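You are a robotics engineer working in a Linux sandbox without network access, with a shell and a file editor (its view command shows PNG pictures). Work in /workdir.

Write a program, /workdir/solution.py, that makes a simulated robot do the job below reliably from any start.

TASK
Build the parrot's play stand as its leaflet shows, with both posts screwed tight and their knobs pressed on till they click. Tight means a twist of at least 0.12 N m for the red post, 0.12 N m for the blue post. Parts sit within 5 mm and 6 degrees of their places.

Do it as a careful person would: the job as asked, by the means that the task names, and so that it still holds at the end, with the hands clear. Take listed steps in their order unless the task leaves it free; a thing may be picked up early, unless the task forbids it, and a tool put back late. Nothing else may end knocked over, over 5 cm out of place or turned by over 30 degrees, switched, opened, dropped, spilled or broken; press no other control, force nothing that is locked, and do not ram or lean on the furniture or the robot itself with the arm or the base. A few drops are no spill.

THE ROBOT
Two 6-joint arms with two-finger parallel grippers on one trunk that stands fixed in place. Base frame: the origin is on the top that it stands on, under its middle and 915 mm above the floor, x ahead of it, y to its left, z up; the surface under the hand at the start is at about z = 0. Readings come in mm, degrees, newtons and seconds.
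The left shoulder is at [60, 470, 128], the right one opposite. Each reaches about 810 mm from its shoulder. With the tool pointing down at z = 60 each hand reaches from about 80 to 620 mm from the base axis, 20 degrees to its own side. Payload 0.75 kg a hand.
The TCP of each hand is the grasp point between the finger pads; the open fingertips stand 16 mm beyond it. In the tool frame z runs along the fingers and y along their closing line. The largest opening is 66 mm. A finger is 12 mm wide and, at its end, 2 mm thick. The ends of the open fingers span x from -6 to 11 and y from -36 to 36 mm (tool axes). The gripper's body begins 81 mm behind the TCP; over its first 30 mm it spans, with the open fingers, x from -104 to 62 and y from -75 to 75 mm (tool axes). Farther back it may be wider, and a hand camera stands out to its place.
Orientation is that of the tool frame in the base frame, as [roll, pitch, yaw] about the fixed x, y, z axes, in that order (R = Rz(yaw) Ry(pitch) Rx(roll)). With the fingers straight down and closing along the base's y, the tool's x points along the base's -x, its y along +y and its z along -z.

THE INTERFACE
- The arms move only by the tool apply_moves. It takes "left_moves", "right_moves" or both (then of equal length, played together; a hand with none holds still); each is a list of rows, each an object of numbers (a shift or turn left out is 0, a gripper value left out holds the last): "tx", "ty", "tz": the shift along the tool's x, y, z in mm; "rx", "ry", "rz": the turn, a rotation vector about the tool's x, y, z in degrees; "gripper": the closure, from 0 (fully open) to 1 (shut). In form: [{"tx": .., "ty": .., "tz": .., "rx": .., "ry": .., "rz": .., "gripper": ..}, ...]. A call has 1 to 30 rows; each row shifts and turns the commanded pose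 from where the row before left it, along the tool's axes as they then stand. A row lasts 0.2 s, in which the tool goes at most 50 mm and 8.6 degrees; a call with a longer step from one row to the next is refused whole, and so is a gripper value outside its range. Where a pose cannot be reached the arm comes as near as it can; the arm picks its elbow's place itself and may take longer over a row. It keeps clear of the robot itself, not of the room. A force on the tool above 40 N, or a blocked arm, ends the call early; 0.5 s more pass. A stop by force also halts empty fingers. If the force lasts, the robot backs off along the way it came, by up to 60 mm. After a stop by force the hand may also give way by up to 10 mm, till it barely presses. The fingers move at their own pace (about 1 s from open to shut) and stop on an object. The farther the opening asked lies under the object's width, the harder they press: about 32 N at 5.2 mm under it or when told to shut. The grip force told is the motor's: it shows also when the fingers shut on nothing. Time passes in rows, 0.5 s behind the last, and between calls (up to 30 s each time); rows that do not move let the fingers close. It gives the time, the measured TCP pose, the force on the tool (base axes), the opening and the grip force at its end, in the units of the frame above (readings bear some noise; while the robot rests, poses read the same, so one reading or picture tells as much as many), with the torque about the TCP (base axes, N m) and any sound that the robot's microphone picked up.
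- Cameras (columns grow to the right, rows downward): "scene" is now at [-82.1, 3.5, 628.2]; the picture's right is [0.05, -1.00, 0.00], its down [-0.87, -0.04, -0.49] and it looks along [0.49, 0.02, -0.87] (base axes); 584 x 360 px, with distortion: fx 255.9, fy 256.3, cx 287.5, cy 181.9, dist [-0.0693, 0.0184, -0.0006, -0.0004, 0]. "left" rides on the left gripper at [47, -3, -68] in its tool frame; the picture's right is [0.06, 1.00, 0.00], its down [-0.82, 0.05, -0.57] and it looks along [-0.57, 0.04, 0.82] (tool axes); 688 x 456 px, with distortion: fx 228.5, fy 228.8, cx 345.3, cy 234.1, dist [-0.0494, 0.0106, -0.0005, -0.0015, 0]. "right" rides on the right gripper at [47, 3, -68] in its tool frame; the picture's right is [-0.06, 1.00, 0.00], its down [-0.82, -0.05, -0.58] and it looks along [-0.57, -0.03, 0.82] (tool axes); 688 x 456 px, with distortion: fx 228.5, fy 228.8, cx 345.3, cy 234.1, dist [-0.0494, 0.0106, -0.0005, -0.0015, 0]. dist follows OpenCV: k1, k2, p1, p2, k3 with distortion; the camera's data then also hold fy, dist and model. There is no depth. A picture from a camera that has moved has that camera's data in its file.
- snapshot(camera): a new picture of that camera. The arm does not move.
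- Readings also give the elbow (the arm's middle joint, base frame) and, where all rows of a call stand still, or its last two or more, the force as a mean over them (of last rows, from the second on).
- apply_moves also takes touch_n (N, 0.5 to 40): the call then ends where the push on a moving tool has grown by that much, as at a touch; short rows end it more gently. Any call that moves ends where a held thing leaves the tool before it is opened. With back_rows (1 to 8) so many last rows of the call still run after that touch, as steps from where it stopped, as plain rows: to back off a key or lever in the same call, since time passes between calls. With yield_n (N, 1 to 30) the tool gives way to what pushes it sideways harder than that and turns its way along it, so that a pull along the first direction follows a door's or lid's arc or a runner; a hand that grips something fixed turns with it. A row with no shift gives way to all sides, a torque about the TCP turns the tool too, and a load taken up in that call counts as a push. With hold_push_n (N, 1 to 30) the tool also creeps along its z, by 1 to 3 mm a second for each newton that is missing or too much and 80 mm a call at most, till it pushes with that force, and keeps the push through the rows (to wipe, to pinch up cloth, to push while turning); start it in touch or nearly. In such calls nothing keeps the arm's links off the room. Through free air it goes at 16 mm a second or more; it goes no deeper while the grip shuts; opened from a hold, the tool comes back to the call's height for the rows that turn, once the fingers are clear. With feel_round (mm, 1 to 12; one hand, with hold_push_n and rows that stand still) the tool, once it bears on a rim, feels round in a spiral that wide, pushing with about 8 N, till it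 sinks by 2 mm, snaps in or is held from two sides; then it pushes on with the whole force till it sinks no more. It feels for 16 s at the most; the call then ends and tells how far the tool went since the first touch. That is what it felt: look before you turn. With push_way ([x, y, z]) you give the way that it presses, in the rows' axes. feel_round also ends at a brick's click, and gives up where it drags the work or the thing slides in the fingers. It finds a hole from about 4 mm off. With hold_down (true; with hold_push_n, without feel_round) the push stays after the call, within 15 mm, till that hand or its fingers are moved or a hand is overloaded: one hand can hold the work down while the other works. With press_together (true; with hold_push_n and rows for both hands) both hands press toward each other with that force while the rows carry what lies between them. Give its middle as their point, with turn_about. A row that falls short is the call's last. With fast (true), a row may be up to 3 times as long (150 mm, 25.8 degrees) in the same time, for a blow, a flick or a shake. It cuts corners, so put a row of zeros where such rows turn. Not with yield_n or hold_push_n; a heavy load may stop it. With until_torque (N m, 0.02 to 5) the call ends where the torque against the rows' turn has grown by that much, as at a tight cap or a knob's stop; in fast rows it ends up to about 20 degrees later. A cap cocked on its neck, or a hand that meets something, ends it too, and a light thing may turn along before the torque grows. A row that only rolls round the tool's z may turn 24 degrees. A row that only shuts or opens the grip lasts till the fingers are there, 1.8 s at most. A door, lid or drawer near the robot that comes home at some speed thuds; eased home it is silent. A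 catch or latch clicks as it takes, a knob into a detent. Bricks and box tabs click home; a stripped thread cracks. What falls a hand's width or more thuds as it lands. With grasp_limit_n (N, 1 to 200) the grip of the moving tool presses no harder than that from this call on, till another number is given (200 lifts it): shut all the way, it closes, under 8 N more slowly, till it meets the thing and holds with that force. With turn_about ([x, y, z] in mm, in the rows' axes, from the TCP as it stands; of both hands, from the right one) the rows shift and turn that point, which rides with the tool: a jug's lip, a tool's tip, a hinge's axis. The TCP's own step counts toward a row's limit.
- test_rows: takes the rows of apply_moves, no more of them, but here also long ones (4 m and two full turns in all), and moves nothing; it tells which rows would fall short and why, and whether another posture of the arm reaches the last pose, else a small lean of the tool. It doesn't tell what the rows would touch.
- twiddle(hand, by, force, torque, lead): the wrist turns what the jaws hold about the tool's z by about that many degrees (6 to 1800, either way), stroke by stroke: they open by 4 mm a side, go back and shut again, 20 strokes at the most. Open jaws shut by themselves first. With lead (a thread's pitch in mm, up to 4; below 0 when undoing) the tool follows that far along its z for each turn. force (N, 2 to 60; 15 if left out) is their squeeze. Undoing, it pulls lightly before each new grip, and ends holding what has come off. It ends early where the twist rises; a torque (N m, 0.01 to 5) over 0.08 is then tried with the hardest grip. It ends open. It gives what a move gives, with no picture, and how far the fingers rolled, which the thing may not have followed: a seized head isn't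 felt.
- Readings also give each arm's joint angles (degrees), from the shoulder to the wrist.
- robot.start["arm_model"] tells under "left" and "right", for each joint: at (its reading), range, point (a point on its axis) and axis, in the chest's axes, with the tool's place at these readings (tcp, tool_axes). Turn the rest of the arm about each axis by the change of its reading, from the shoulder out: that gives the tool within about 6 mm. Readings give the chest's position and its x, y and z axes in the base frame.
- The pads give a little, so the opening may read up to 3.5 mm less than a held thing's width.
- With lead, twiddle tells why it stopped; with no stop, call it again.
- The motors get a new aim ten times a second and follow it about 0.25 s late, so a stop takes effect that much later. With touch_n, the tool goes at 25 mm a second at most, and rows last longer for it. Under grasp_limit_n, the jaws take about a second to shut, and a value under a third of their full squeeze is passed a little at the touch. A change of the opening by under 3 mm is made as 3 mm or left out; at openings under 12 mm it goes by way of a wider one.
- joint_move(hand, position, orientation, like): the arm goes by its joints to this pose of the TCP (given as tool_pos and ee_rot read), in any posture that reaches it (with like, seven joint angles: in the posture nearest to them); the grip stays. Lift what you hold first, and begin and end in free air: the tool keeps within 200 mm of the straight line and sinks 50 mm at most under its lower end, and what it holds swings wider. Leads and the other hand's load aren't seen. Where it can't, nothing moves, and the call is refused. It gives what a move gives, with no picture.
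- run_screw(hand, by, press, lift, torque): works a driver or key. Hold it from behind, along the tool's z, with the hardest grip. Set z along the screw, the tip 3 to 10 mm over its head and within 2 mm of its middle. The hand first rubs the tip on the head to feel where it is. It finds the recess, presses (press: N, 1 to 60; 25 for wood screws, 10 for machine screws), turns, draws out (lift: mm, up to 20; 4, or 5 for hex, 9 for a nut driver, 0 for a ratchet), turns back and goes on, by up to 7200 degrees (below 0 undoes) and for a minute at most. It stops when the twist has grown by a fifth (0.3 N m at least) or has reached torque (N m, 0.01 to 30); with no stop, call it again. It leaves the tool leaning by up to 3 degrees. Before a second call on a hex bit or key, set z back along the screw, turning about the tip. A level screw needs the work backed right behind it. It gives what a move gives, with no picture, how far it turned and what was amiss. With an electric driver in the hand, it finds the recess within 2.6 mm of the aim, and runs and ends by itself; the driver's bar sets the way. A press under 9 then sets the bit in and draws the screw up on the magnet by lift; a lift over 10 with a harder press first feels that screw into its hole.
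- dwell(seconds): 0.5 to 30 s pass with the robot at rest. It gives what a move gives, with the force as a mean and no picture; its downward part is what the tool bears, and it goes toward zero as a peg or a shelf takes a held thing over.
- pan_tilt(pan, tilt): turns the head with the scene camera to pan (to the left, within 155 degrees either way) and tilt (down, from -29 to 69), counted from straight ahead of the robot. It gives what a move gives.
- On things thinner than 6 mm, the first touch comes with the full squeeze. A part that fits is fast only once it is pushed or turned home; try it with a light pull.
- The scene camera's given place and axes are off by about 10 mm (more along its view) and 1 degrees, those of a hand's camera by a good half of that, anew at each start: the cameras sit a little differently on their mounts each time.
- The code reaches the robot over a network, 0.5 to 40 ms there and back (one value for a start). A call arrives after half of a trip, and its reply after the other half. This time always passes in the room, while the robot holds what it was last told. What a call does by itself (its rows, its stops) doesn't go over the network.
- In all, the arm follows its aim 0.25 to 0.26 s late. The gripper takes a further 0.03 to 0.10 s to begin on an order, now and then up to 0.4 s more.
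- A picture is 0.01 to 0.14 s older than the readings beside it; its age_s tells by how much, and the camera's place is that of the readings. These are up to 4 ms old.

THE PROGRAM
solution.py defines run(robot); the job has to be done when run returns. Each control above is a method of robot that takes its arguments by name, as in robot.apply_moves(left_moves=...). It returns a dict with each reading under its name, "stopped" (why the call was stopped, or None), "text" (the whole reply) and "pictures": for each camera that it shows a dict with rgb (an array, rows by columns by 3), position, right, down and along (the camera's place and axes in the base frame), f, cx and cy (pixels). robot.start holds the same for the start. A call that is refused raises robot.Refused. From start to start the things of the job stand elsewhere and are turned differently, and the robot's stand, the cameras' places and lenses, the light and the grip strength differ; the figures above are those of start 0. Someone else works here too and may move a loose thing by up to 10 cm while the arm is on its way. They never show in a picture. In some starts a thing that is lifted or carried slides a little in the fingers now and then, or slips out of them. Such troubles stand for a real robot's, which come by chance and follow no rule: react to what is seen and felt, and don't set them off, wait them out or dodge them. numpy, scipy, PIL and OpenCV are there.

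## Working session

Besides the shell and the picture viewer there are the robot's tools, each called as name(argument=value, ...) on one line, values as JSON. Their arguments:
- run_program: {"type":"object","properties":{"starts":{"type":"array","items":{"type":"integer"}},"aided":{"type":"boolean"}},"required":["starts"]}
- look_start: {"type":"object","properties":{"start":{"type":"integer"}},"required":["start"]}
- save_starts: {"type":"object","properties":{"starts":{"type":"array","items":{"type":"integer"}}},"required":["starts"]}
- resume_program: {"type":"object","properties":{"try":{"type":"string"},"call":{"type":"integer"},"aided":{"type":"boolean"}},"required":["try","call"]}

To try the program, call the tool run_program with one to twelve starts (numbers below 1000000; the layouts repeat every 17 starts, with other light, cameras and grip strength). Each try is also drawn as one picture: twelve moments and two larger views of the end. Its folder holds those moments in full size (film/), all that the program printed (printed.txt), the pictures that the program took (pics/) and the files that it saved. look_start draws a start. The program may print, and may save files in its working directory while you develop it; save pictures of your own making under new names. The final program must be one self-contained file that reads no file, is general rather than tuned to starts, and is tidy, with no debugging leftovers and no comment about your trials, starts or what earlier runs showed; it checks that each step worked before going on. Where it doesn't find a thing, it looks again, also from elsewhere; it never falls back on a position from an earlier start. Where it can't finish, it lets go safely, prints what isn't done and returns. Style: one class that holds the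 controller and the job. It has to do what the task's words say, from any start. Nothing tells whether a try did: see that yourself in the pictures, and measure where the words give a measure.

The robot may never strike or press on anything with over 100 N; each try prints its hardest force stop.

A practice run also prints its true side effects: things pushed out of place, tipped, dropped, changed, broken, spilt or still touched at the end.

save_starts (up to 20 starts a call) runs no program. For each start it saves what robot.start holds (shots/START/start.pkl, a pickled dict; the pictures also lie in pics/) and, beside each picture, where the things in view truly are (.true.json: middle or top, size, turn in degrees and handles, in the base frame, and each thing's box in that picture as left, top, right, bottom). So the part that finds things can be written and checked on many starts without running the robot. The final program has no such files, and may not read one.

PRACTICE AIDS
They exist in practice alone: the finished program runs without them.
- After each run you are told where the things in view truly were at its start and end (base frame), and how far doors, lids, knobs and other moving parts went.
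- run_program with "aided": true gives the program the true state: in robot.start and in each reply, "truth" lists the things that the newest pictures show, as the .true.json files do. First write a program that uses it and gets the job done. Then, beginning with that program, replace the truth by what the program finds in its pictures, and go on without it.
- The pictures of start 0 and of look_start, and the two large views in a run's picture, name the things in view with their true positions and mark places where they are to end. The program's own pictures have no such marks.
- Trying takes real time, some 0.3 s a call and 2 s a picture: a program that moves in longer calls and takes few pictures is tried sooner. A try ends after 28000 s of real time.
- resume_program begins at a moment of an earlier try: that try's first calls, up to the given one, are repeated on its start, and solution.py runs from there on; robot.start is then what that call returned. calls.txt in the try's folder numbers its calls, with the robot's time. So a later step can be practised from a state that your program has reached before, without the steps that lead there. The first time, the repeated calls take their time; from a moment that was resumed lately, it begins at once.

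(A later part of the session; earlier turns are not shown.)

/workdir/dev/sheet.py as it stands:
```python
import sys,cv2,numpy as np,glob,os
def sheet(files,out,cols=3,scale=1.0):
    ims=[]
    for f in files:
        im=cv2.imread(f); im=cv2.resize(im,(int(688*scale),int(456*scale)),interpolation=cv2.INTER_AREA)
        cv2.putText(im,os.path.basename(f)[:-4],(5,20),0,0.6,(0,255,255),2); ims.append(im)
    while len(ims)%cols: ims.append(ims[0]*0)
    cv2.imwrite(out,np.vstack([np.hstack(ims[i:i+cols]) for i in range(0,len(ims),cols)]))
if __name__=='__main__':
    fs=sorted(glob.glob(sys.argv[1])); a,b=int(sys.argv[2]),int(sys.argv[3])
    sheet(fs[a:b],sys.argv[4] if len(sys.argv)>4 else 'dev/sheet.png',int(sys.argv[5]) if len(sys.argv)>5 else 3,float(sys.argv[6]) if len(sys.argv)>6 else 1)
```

View /workdir/dev/s1.png

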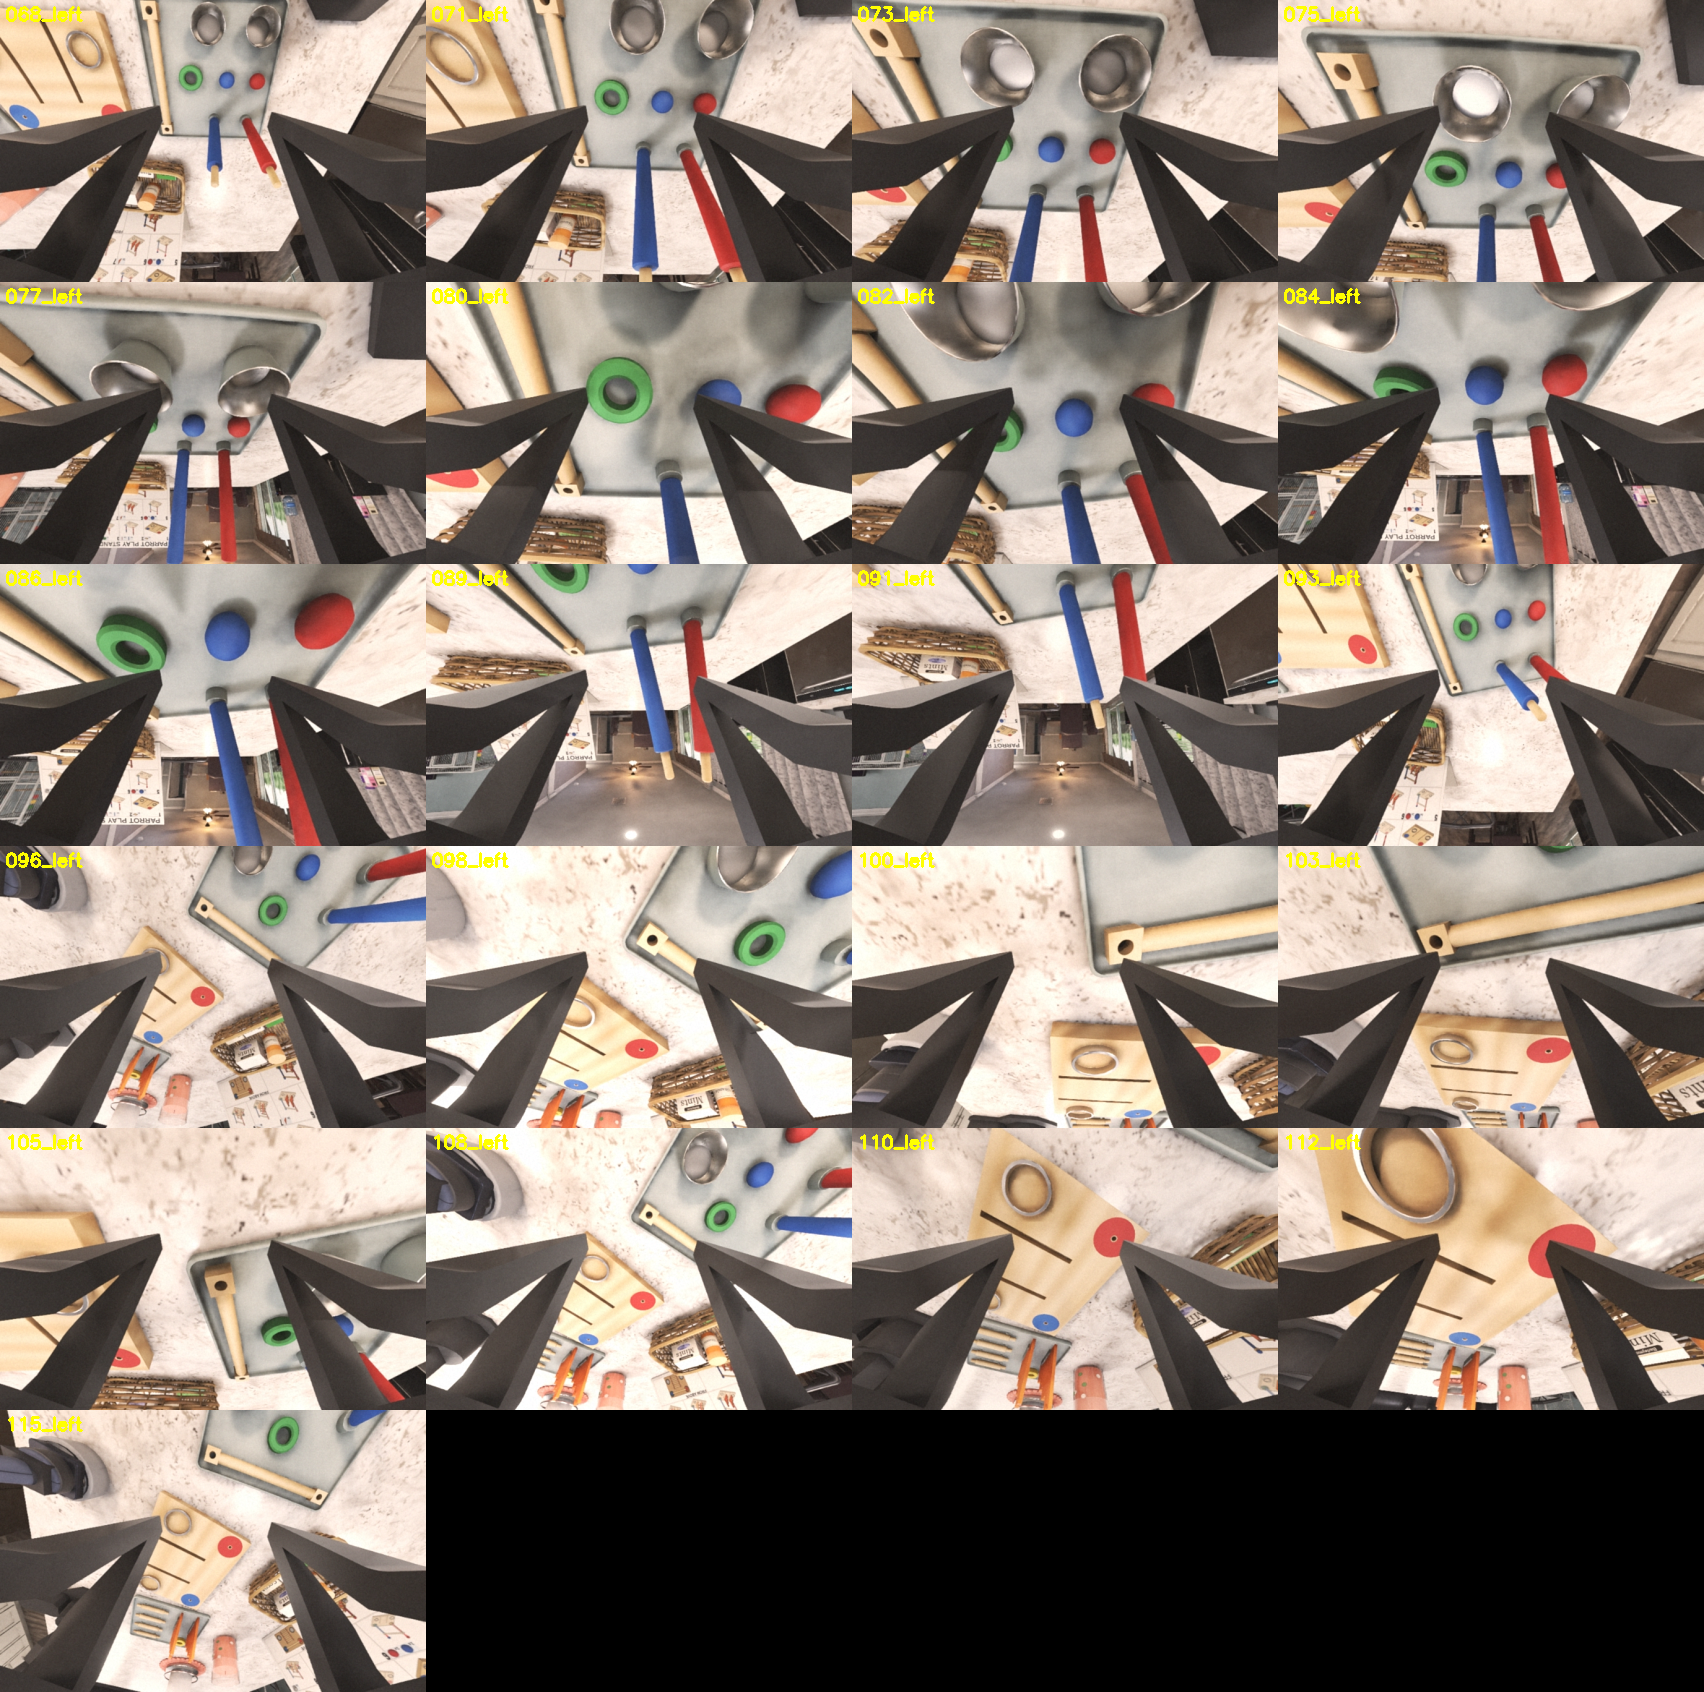

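View /workdir/dev/s2.png

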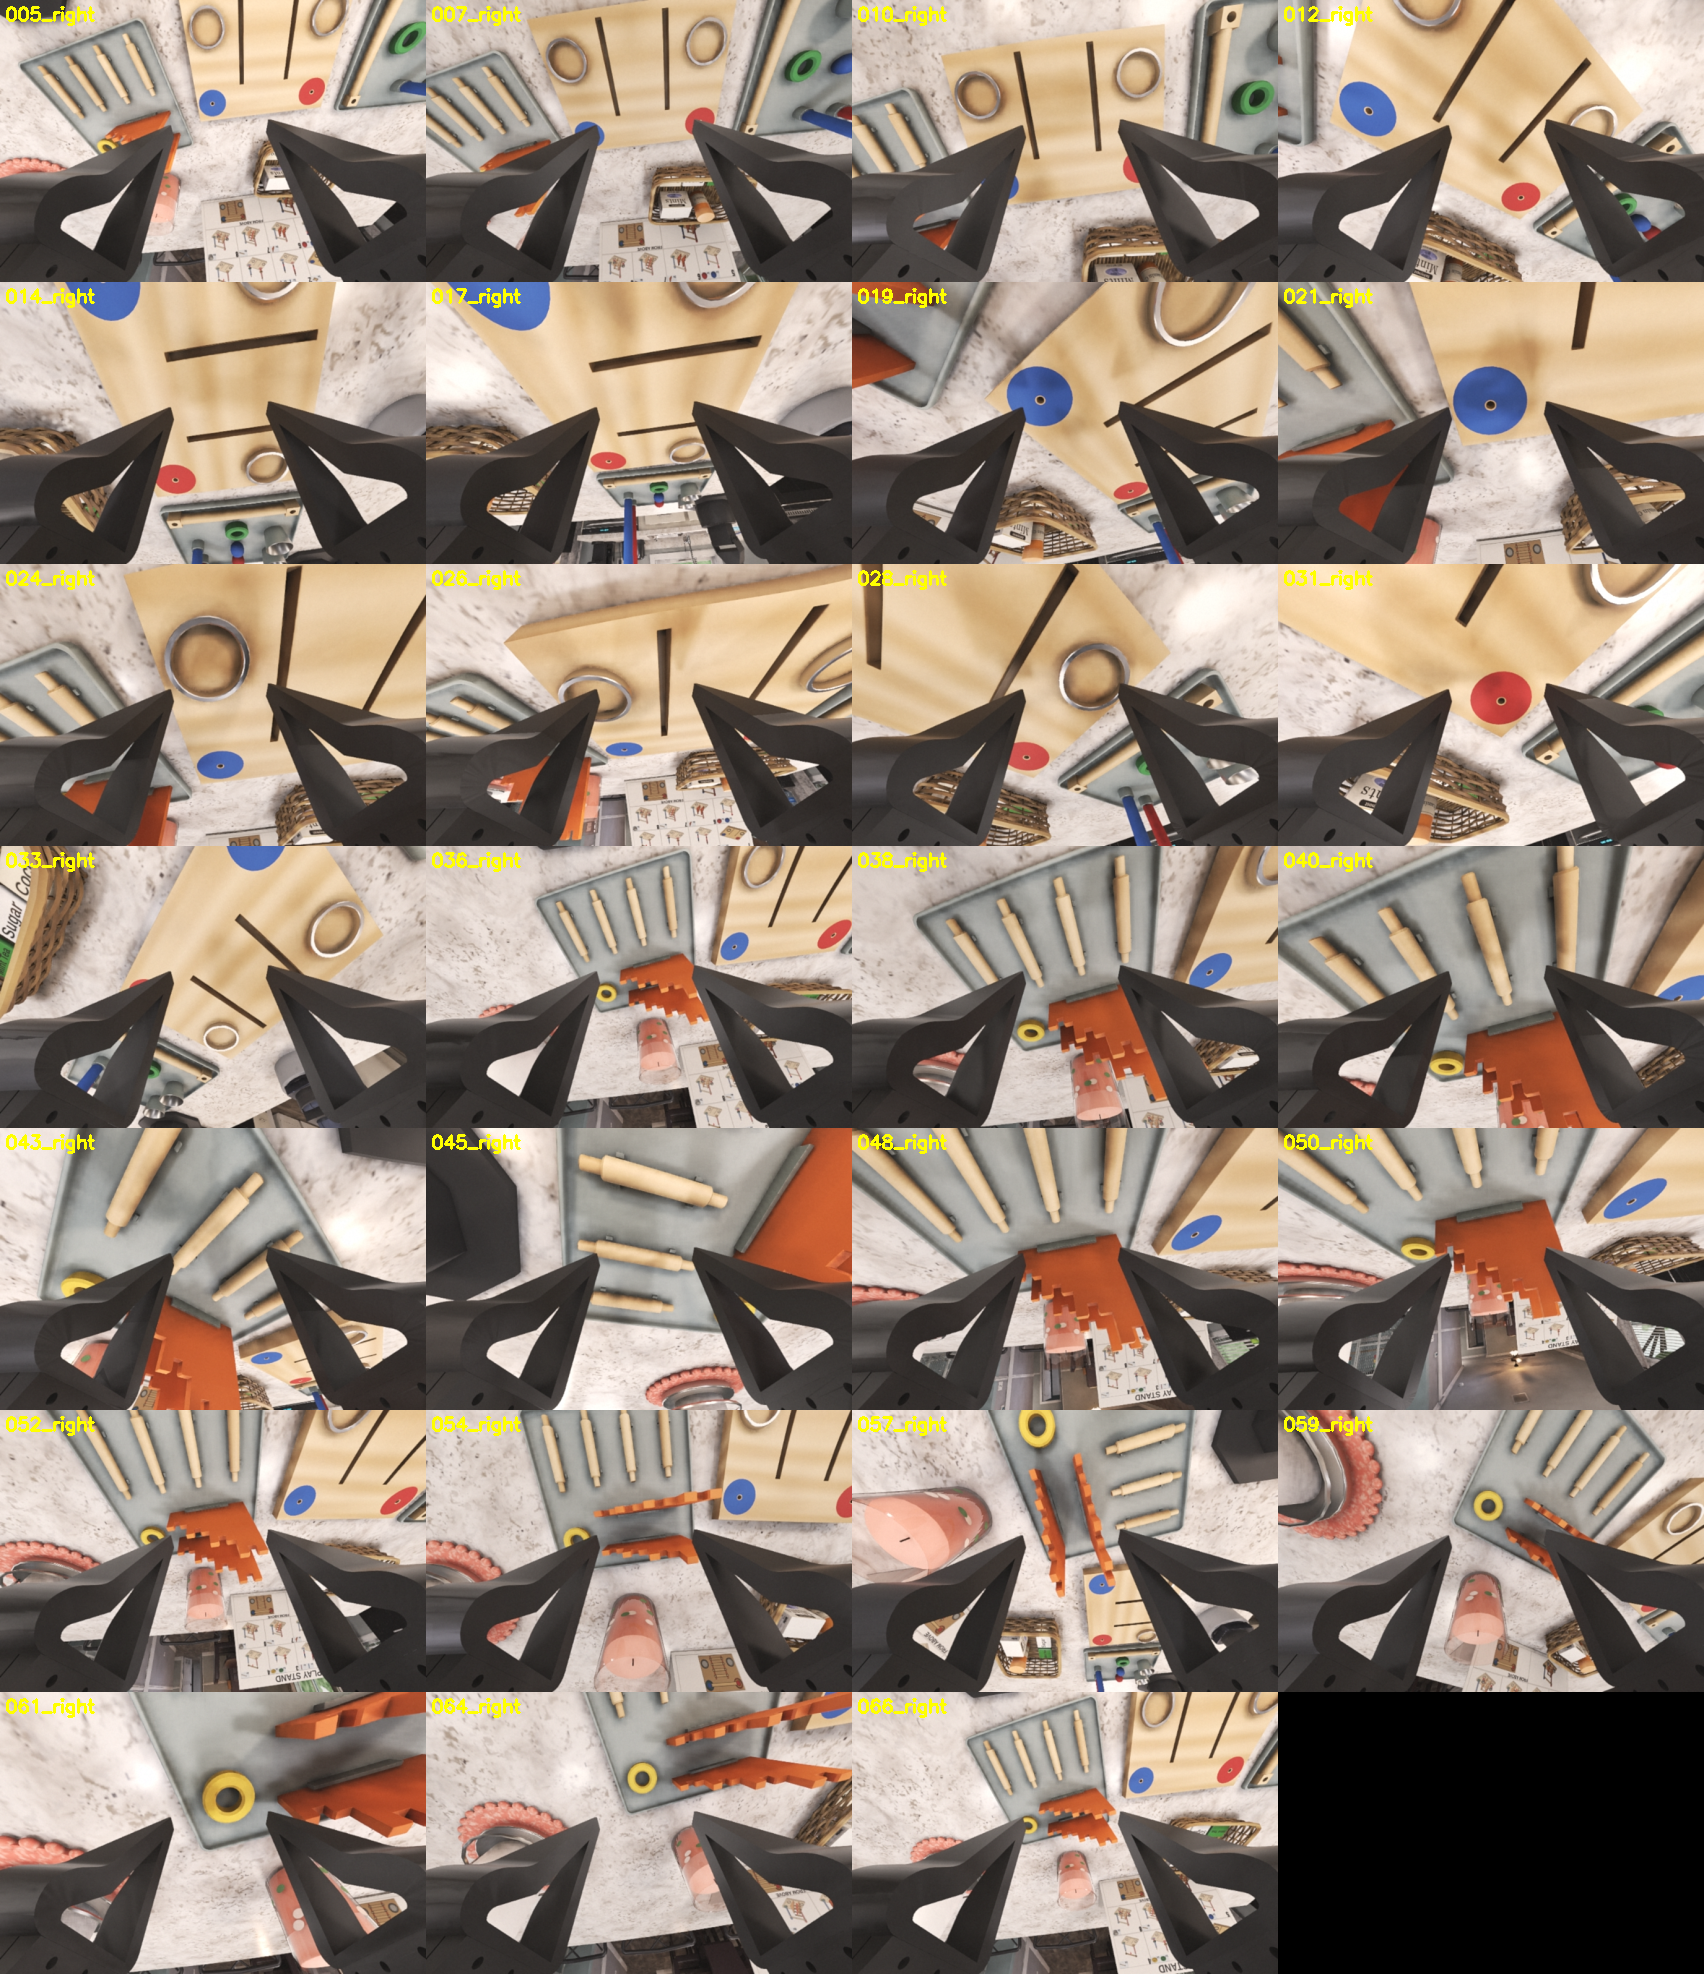

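```bash
cd /workdir && python3 -c "
import pickle
L=pickle.load(open('runs/004_start1/log.pkl','rb'))
for i,e in enumerate(L):
    if i>56 and e['what']=='snap':
        t=e['r']['truth']
        if i==59: print(t)
        print(i,e['last']['left_tool_pos'],[(x['name'],x['centre'],x['tilt']) for x in (t if isinstance(t,list) else t['things']) if 'post' in x['name']])
"; ls runs/004_start1/film; python3 dev/sheet.py 'runs/004_start1/film/*.png' 0 12 dev/s1.png 3 0.9; python3 -c "
import cv2;print(cv2.imread('/workdir/runs/004_start1/film/'+sorted(__import__('os').listdir('/workdir/runs/004_start1/film'))[0]).shape)"
```

```text
57 [278.4, 331.9, 280.9] [('red post', [354.0, 320.0, 111.0], 0), ('blue post', [353.0, 245.0, 111.0], 0)]
[{'name': 'play stand base', 'centre': [267.0, -90.0, 18.0], 'size': [280.0, 220.0, 35.0], 'yaw': -90.0, 'tilt': 0, 'foot_top_z': [0.0, 35.0]}, {'name': 'ladder side', 'centre': [362.0, -366.0, 72.0], 'size': [8.0, 140.0, 134.0], 'yaw': 8.0, 'tilt': 0, 'foot_top_z': [5.0, 139.0]}, {'name': 'ladder side', 'centre': [421.0, -357.0, 72.0], 'size': [8.0, 140.0, 134.0], 'yaw': 8.0, 'tilt': 0, 'foot_top_z': [5.0, 139.0]}, {'name': 'ladder rung', 'centre': [255.0, -327.0, 12.0], 'size': [15.0, 15.0, 110.0], 'yaw': -82.0, 'tilt': 90, 'foot_top_z': [4.0, 21.0]}, {'name': 'ladder rung', 'centre': [264.0, -387.0, 12.0], 'size': [15.0, 15.0, 110.0], 'yaw': -82.0, 'tilt': 90, 'foot_top_z': [4.0, 21.0]}, {'name': 'ladder rung', 'centre': [273.0, -446.0, 12.0], 'size': [15.0, 15.0, 110.0], 'yaw': -82.0, 'tilt': 90, 'foot_top_z': [4.0, 21.0]}, {'name': 'ladder rung', 'centre': [281.0, -505.0, 12.0], 'size': [15.0, 15.0, 110.0], 'yaw': -82.0, 'tilt': 90, 'foot_top_z': [4.0, 21.0]}, {'name': 'treat cup', 'centre': [181.0, 324.0, 22.0], 'size': [56.0, 56.0, 35.0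], 'yaw': -91.0, 'tilt': 0, 'foot_top_z': [5.0, 40.0]}, {'name': 'treat cup', 'centre': [179.0, 234.0, 22.0], 'size': [56.0, 56.0, 35.0], 'yaw': -91.0, 'tilt': 0, 'foot_top_z': [5.0, 40.0]}, {'name': 'yellow chew ring', 'centre': [419.0, -479.0, 13.0], 'size': [48.0, 48.0, 16.0], 'yaw': -82.0, 'tilt': 0, 'foot_top_z': [5.0, 21.0]}, {'name': 'green chew ring', 'centre': [262.0, 197.0, 13.0], 'size': [48.0, 48.0, 16.0], 'yaw': -91.0, 'tilt': 0, 'foot_top_z': [5.0, 21.0]}, {'name': 'perch', 'centre': [265.0, 135.0, 14.0], 'size': [240.0, 24.0, 18.0], 'yaw': -1.0, 'tilt': 0, 'foot_top_z': [5.0, 23.0]}, {'name': 'red post', 'centre': [354.0, 320.0, 111.0], 'size': [22.0, 22.0, 205.0], 'yaw': -91.0, 'tilt': 0, 'foot_top_z': [8.0, 213.0]}, {'name': 'red knob', 'centre': [267.0, 332.0, 18.0], 'size': [31.0, 31.0, 26.0], 'yaw': -91.0, 'tilt': 0, 'foot_top_z': [5.0, 31.0]}, {'name': 'blue post', 'centre': [353.0, 245.0, 111.0], 'size': [22.0, 22.0, 205.0], 'yaw': -91.0, 'tilt': 0, 'foot_top_z': [8.0, 213.0]}, {'name': 'blue knob', 'centre': [265.0, 270.0, 18.0], 'size': [31.0, 31.0, 26.0], 'yaw': -91.0, 'tilt': 0, 'foot_top_z': [5.0, 31.0]}]
59 [258.4, 236.2, 260.4] [('red post', [354.0, 320.0, 111.0], 0), ('blue post', [353.0, 245.0, 111.0], 0)]
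61 [241.3, 231.1, 154.9] [('red post', [354.0, 320.0, 111.0], 0), ('blue post', [353.0, 245.0, 111.0], 0)]
63 [201.3, 279.5, 92.2] [('red post', [354.0, 320.0, 111.0], 0), ('blue post', [353.0, 245.0, 111.0], 0)]
65 [178.1, 239.1, 71.2] [('red post', [354.0, 320.0, 111.0], 0), ('blue post', [353.0, 245.0, 111.0], 0)]
67 [149.7, 279.5, 72.4] [('red post', [354.0, 320.0, 111.0], 0), ('blue post', [353.0, 245.0, 111.0], 0)]
69 [258.8, 204.1, 50.0] [('red post', [354.0, 320.0, 111.0], 0), ('blue post', [368.0, 246.0, 111.0], 10)]
71 [264.2, 294.3, 54.8] [('red post', [361.0, 375.0, 111.0], 0), ('blue post', [376.0, 320.0, 111.0], 11)]
73 [251.4, 298.3, 61.7] [('red post', [361.0, 376.0, 111.0], 0), ('blue post', [376.0, 321.0, 111.0], 10)]
75 [276.5, 284.0, 69.2] [('red post', [361.0, 376.0, 111.0], 0), ('blue post', [376.0, 321.0, 111.0], 10)]
77 [268.3, 287.9, 145.8] [('red post', [361.0, 376.0, 111.0], 0), ('blue post', [376.0, 321.0, 111.0], 10)]
79 [287.9, 286.6, 205.6] [('red post', [361.0, 376.0, 111.0], 0), ('blue post', [376.0, 321.0, 111.0], 10)]
81 [326.8, 285.1, 259.2] [('red post', [361.0, 376.0, 111.0], 0), ('blue post', [376.0, 321.0, 111.0], 10)]
83 [247.4, 140.2, 231.2] [('red post', [361.0, 376.0, 111.0], 0), ('blue post', [376.0, 321.0, 111.0], 10)]
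85 [203.3, 134.3, 107.2] [('red post', [361.0, 376.0, 111.0], 0), ('blue post', [376.0, 321.0, 111.0], 10)]
87 [168.1, 133.3, 61.4] [('red post', [361.0, 376.0, 111.0], 0), ('blue post', [376.0, 321.0, 111.0], 10)]
89 [261.3, 137.9, 72.0] [('red post', [361.0, 376.0, 111.0], 0), ('blue post', [376.0, 321.0, 111.0], 10)]
91 [167.4, 134.2, 54.7] [('red post', [361.0, 376.0, 111.0], 0), ('blue post', [376.0, 321.0, 111.0], 10)]
93 [198.5, 136.9, 195.3] [('red post', [361.0, 376.0, 111.0], 0), ('blue post', [376.0, 321.0, 111.0], 10)]
95 [264.7, 1.7, 152.1] [('red post', [361.0, 376.0, 111.0], 0), ('blue post', [376.0, 321.0, 111.0], 10)]
97 [268.7, -0.6, 74.1] [('red post', [361.0, 376.0, 111.0], 0), ('blue post', [376.0, 321.0, 111.0], 10)]
99 [248.0, 100.0, 247.3] [('red post', [361.0, 376.0, 111.0], 0), ('blue post', [376.0, 321.0, 111.0], 10)]
00_0s.png
01_8s.png
02_14s.png
03_26s.png
04_39s.png
05_46s.png
06_60s.png
07_65s.png
08_78s.png
09_89s.png
10_94s.png
11_100s.png
(400, 640, 3)
```

View /workdir/dev/s1.png

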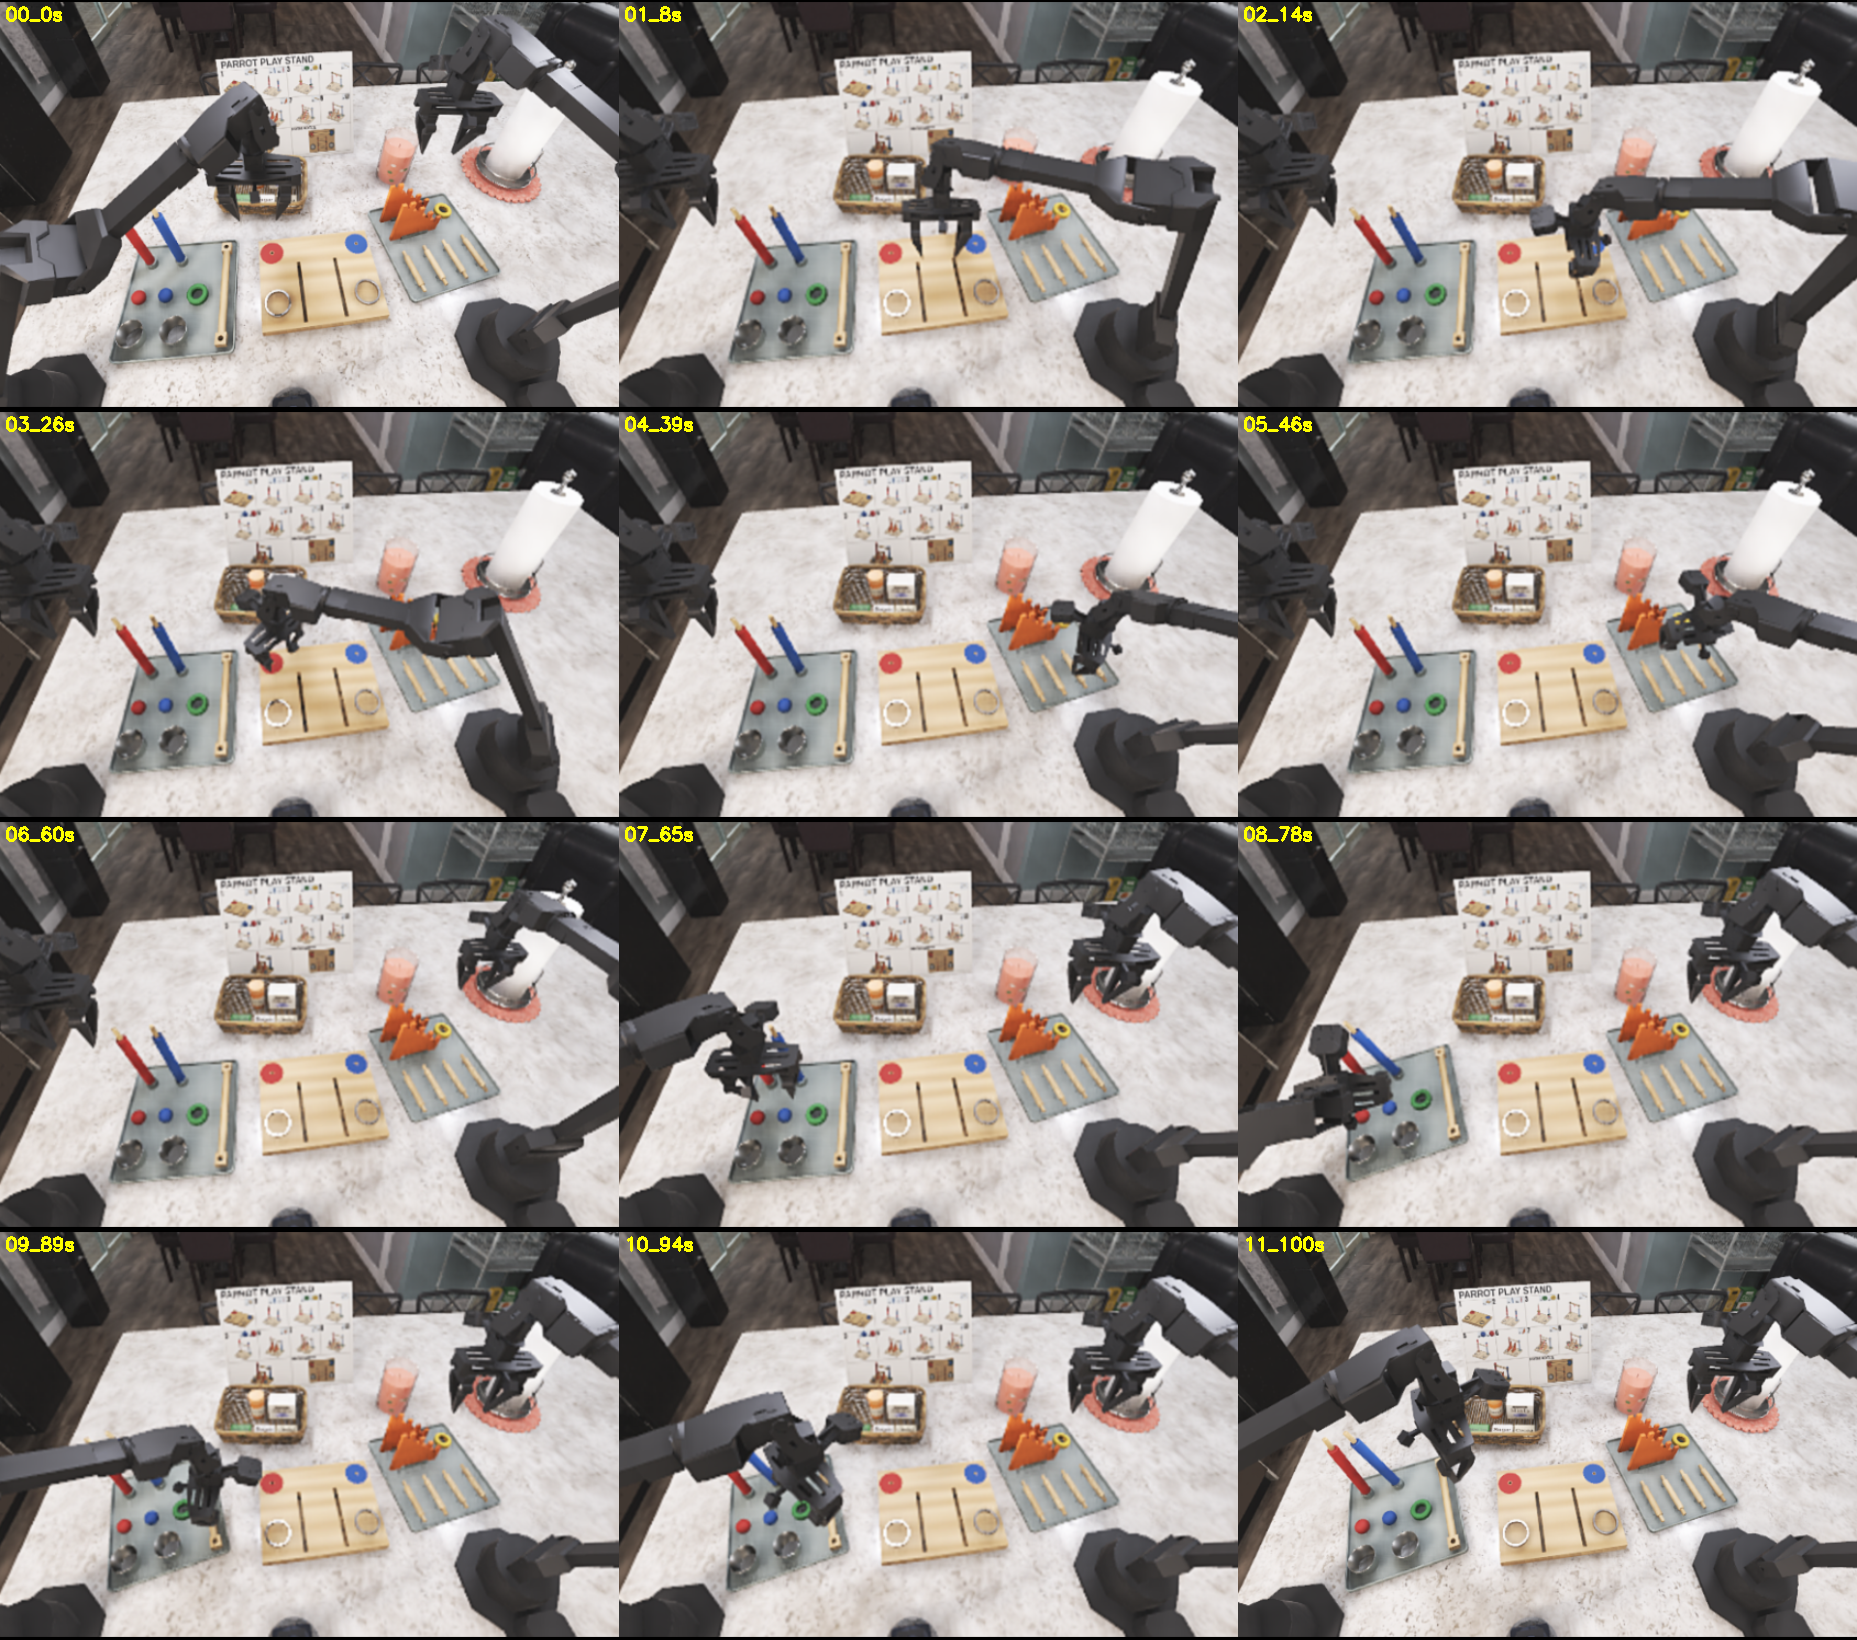

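```bash
cd /workdir && cat > dev/crop.py <<'E'
import sys,cv2,numpy as np
# usage: crop.py out scale file:x0,y0,x1,y1 ...
out=sys.argv[1]; sc=float(sys.argv[2]); ims=[]
for a in sys.argv[3:]:
    f,b=a.split(':'); x0,y0,x1,y1=map(int,b.split(','))
    im=cv2.resize(cv2.imread(f)[y0:y1,x0:x1],None,fx=sc,fy=sc,interpolation=cv2.INTER_CUBIC)
    for x in range((x0+19)//20*20,x1,20):
        X=int((x-x0+.5)*sc); cv2.line(im,(X,0),(X,6),(0,255,255),1)
        if x%40==0: cv2.putText(im,str(x),(X-12,18),0,0.4,(0,255,255),1)
    for y in range((y0+19)//20*20,y1,20):
        Y=int((y-y0+.5)*sc); cv2.line(im,(0,Y),(6,Y),(0,255,255),1); cv2.putText(im,str(y),(8,Y+4),0,0.4,(0,255,255),1)
    ims.append(im)
rows=[];cur=[];w=0
for im in ims:
    if w+im.shape[1]>1700 and cur: rows.append(cur);cur=[];w=0
    cur.append(im);w+=im.shape[1]
rows.append(cur)
W=max(sum(i.shape[1] for i in r) for r in rows)
R=[]
for r in rows:
    h=max(i.shape[0] for i in r); o=np.zeros((h,W,3),np.uint8);x=0
    for i in r: o[:i.shape[0],x:x+i.shape[1]]=i;x+=i.shape[1]
    R.append(o)
cv2.imwrite(out,np.vstack(R))
E
P=runs/004_start1/pics; python3 dev/crop.py dev/c.png 3 $P/050_right.png:230,90,500,330 $P/045_right.png:220,20,500,160 $P/021_right.png:270,120,420,260 $P/103_left.png:200,100,340,200 $P/089_left.png:300,80,490,370 $P/084_left.png:280,110,520,280 $P/075_left.png:230,90,400,240
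```

```text
(no output)
```

View /workdir/dev/c.png

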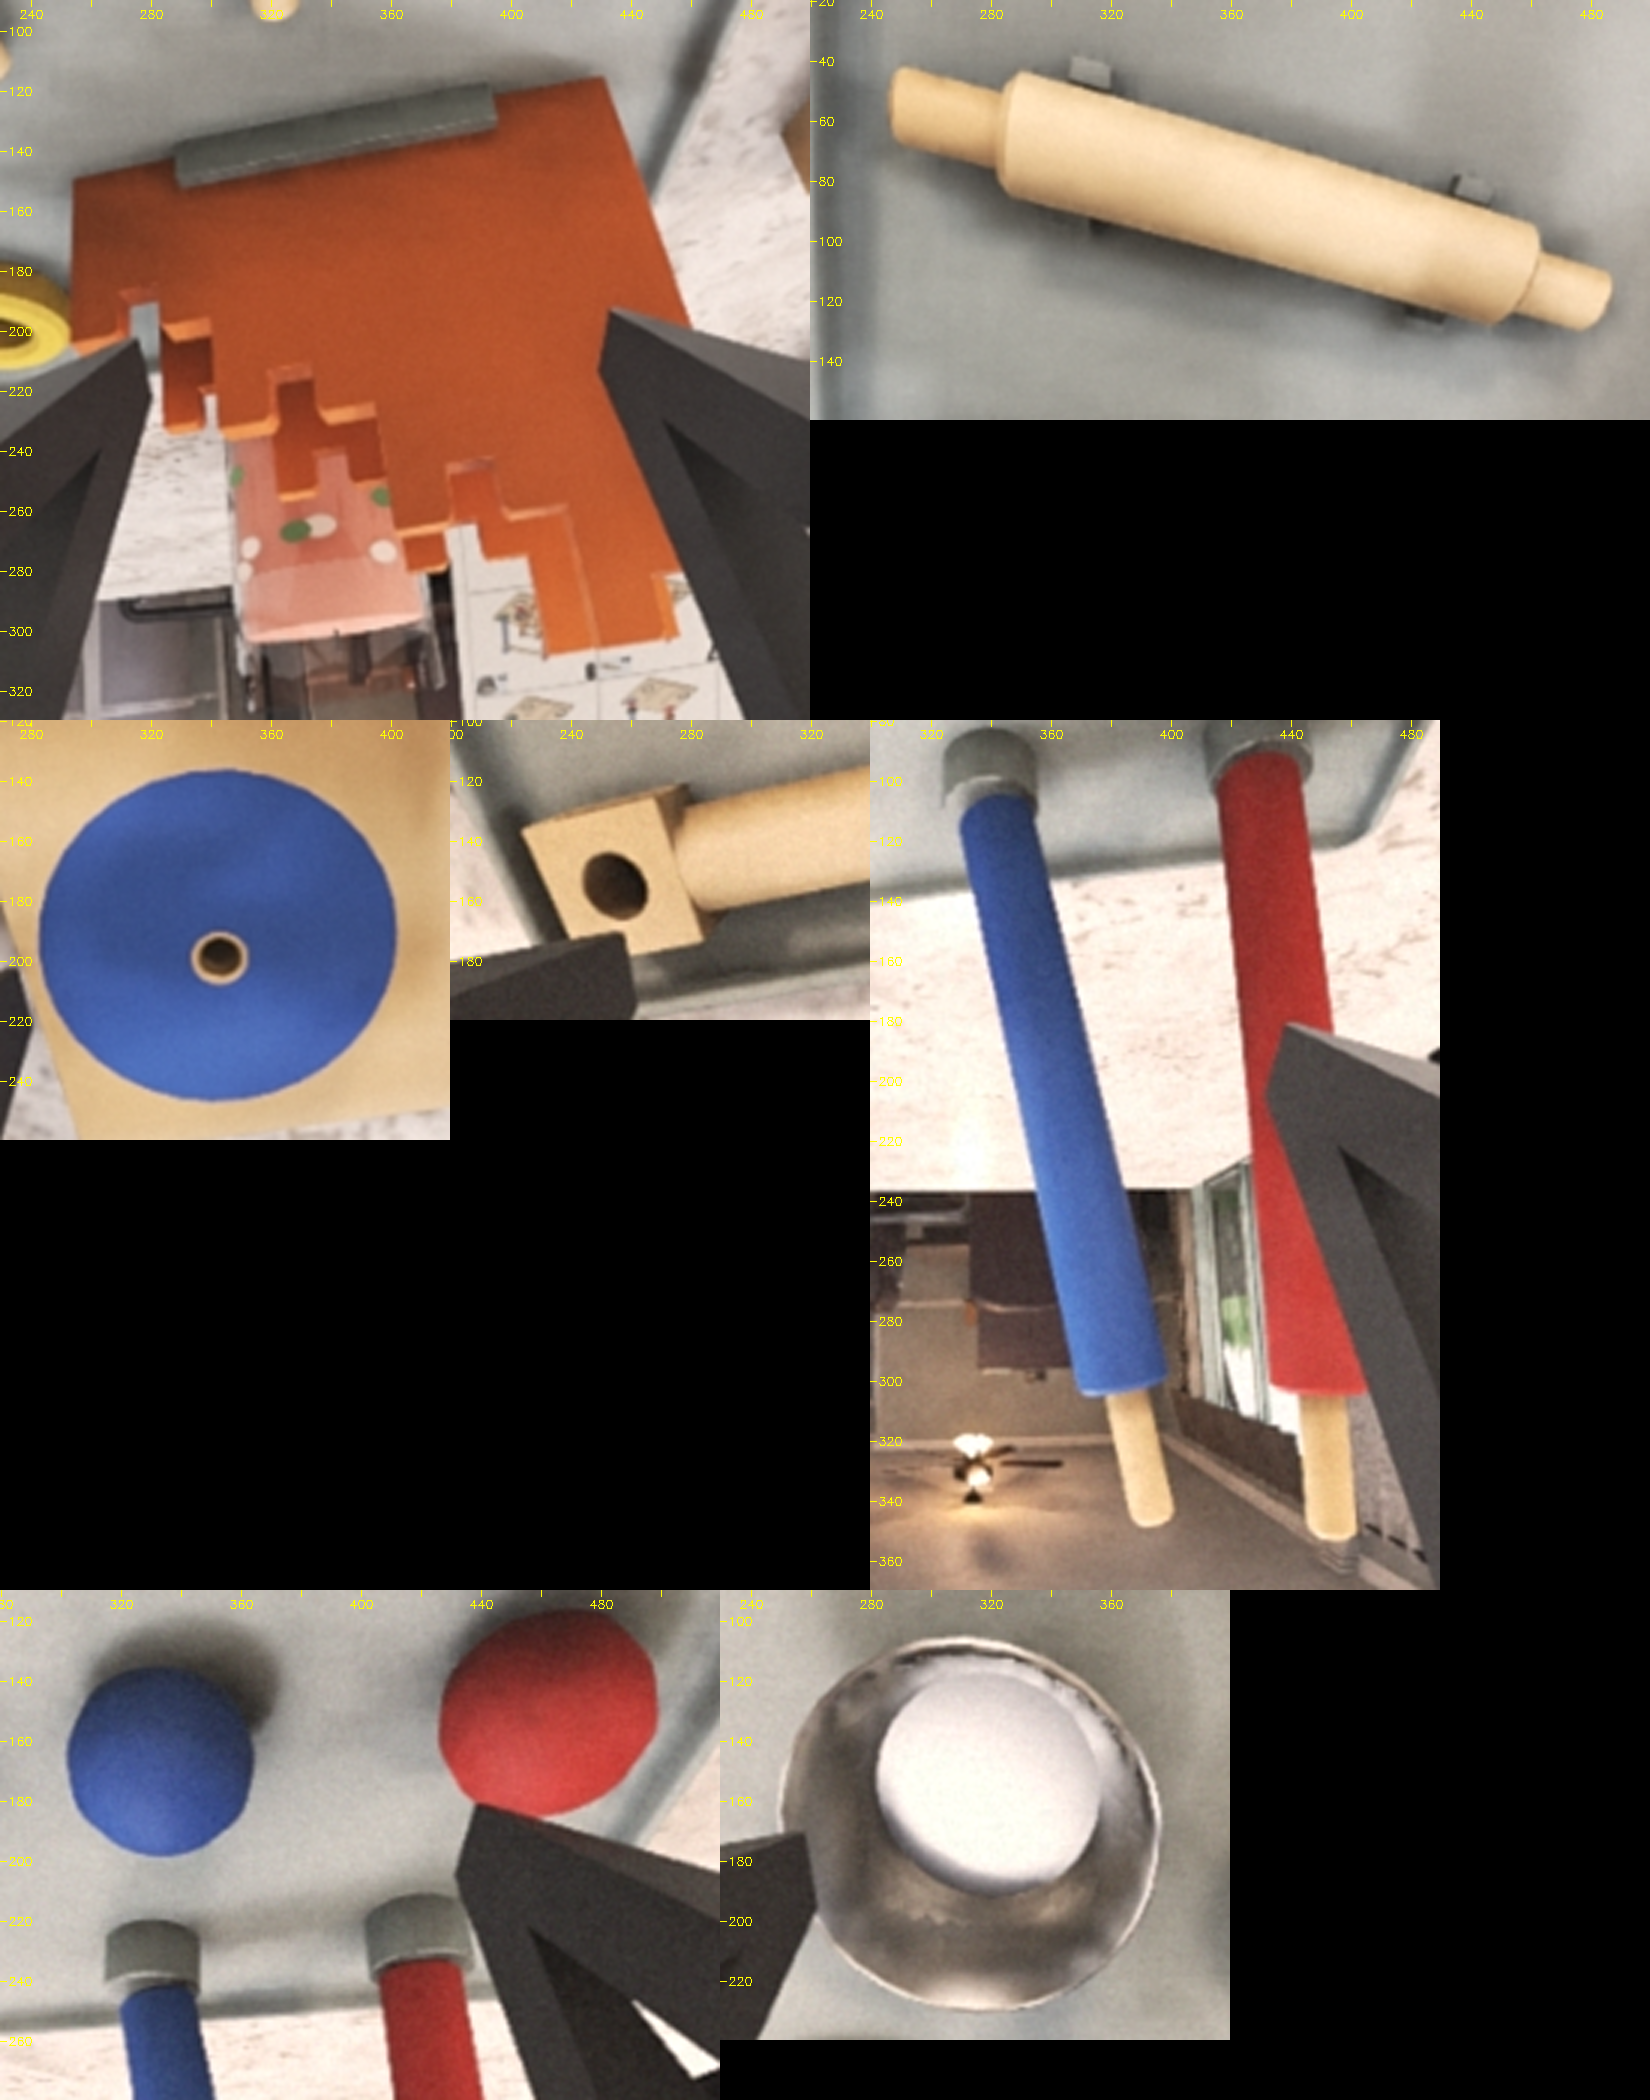

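```bash
cd /workdir && P=runs/004_start1/pics; python3 dev/crop.py dev/c.png 2.4 $P/010_right.png:0,0,688,340 $P/068_left.png:130,0,530,310 
```

```text
(no output)
```

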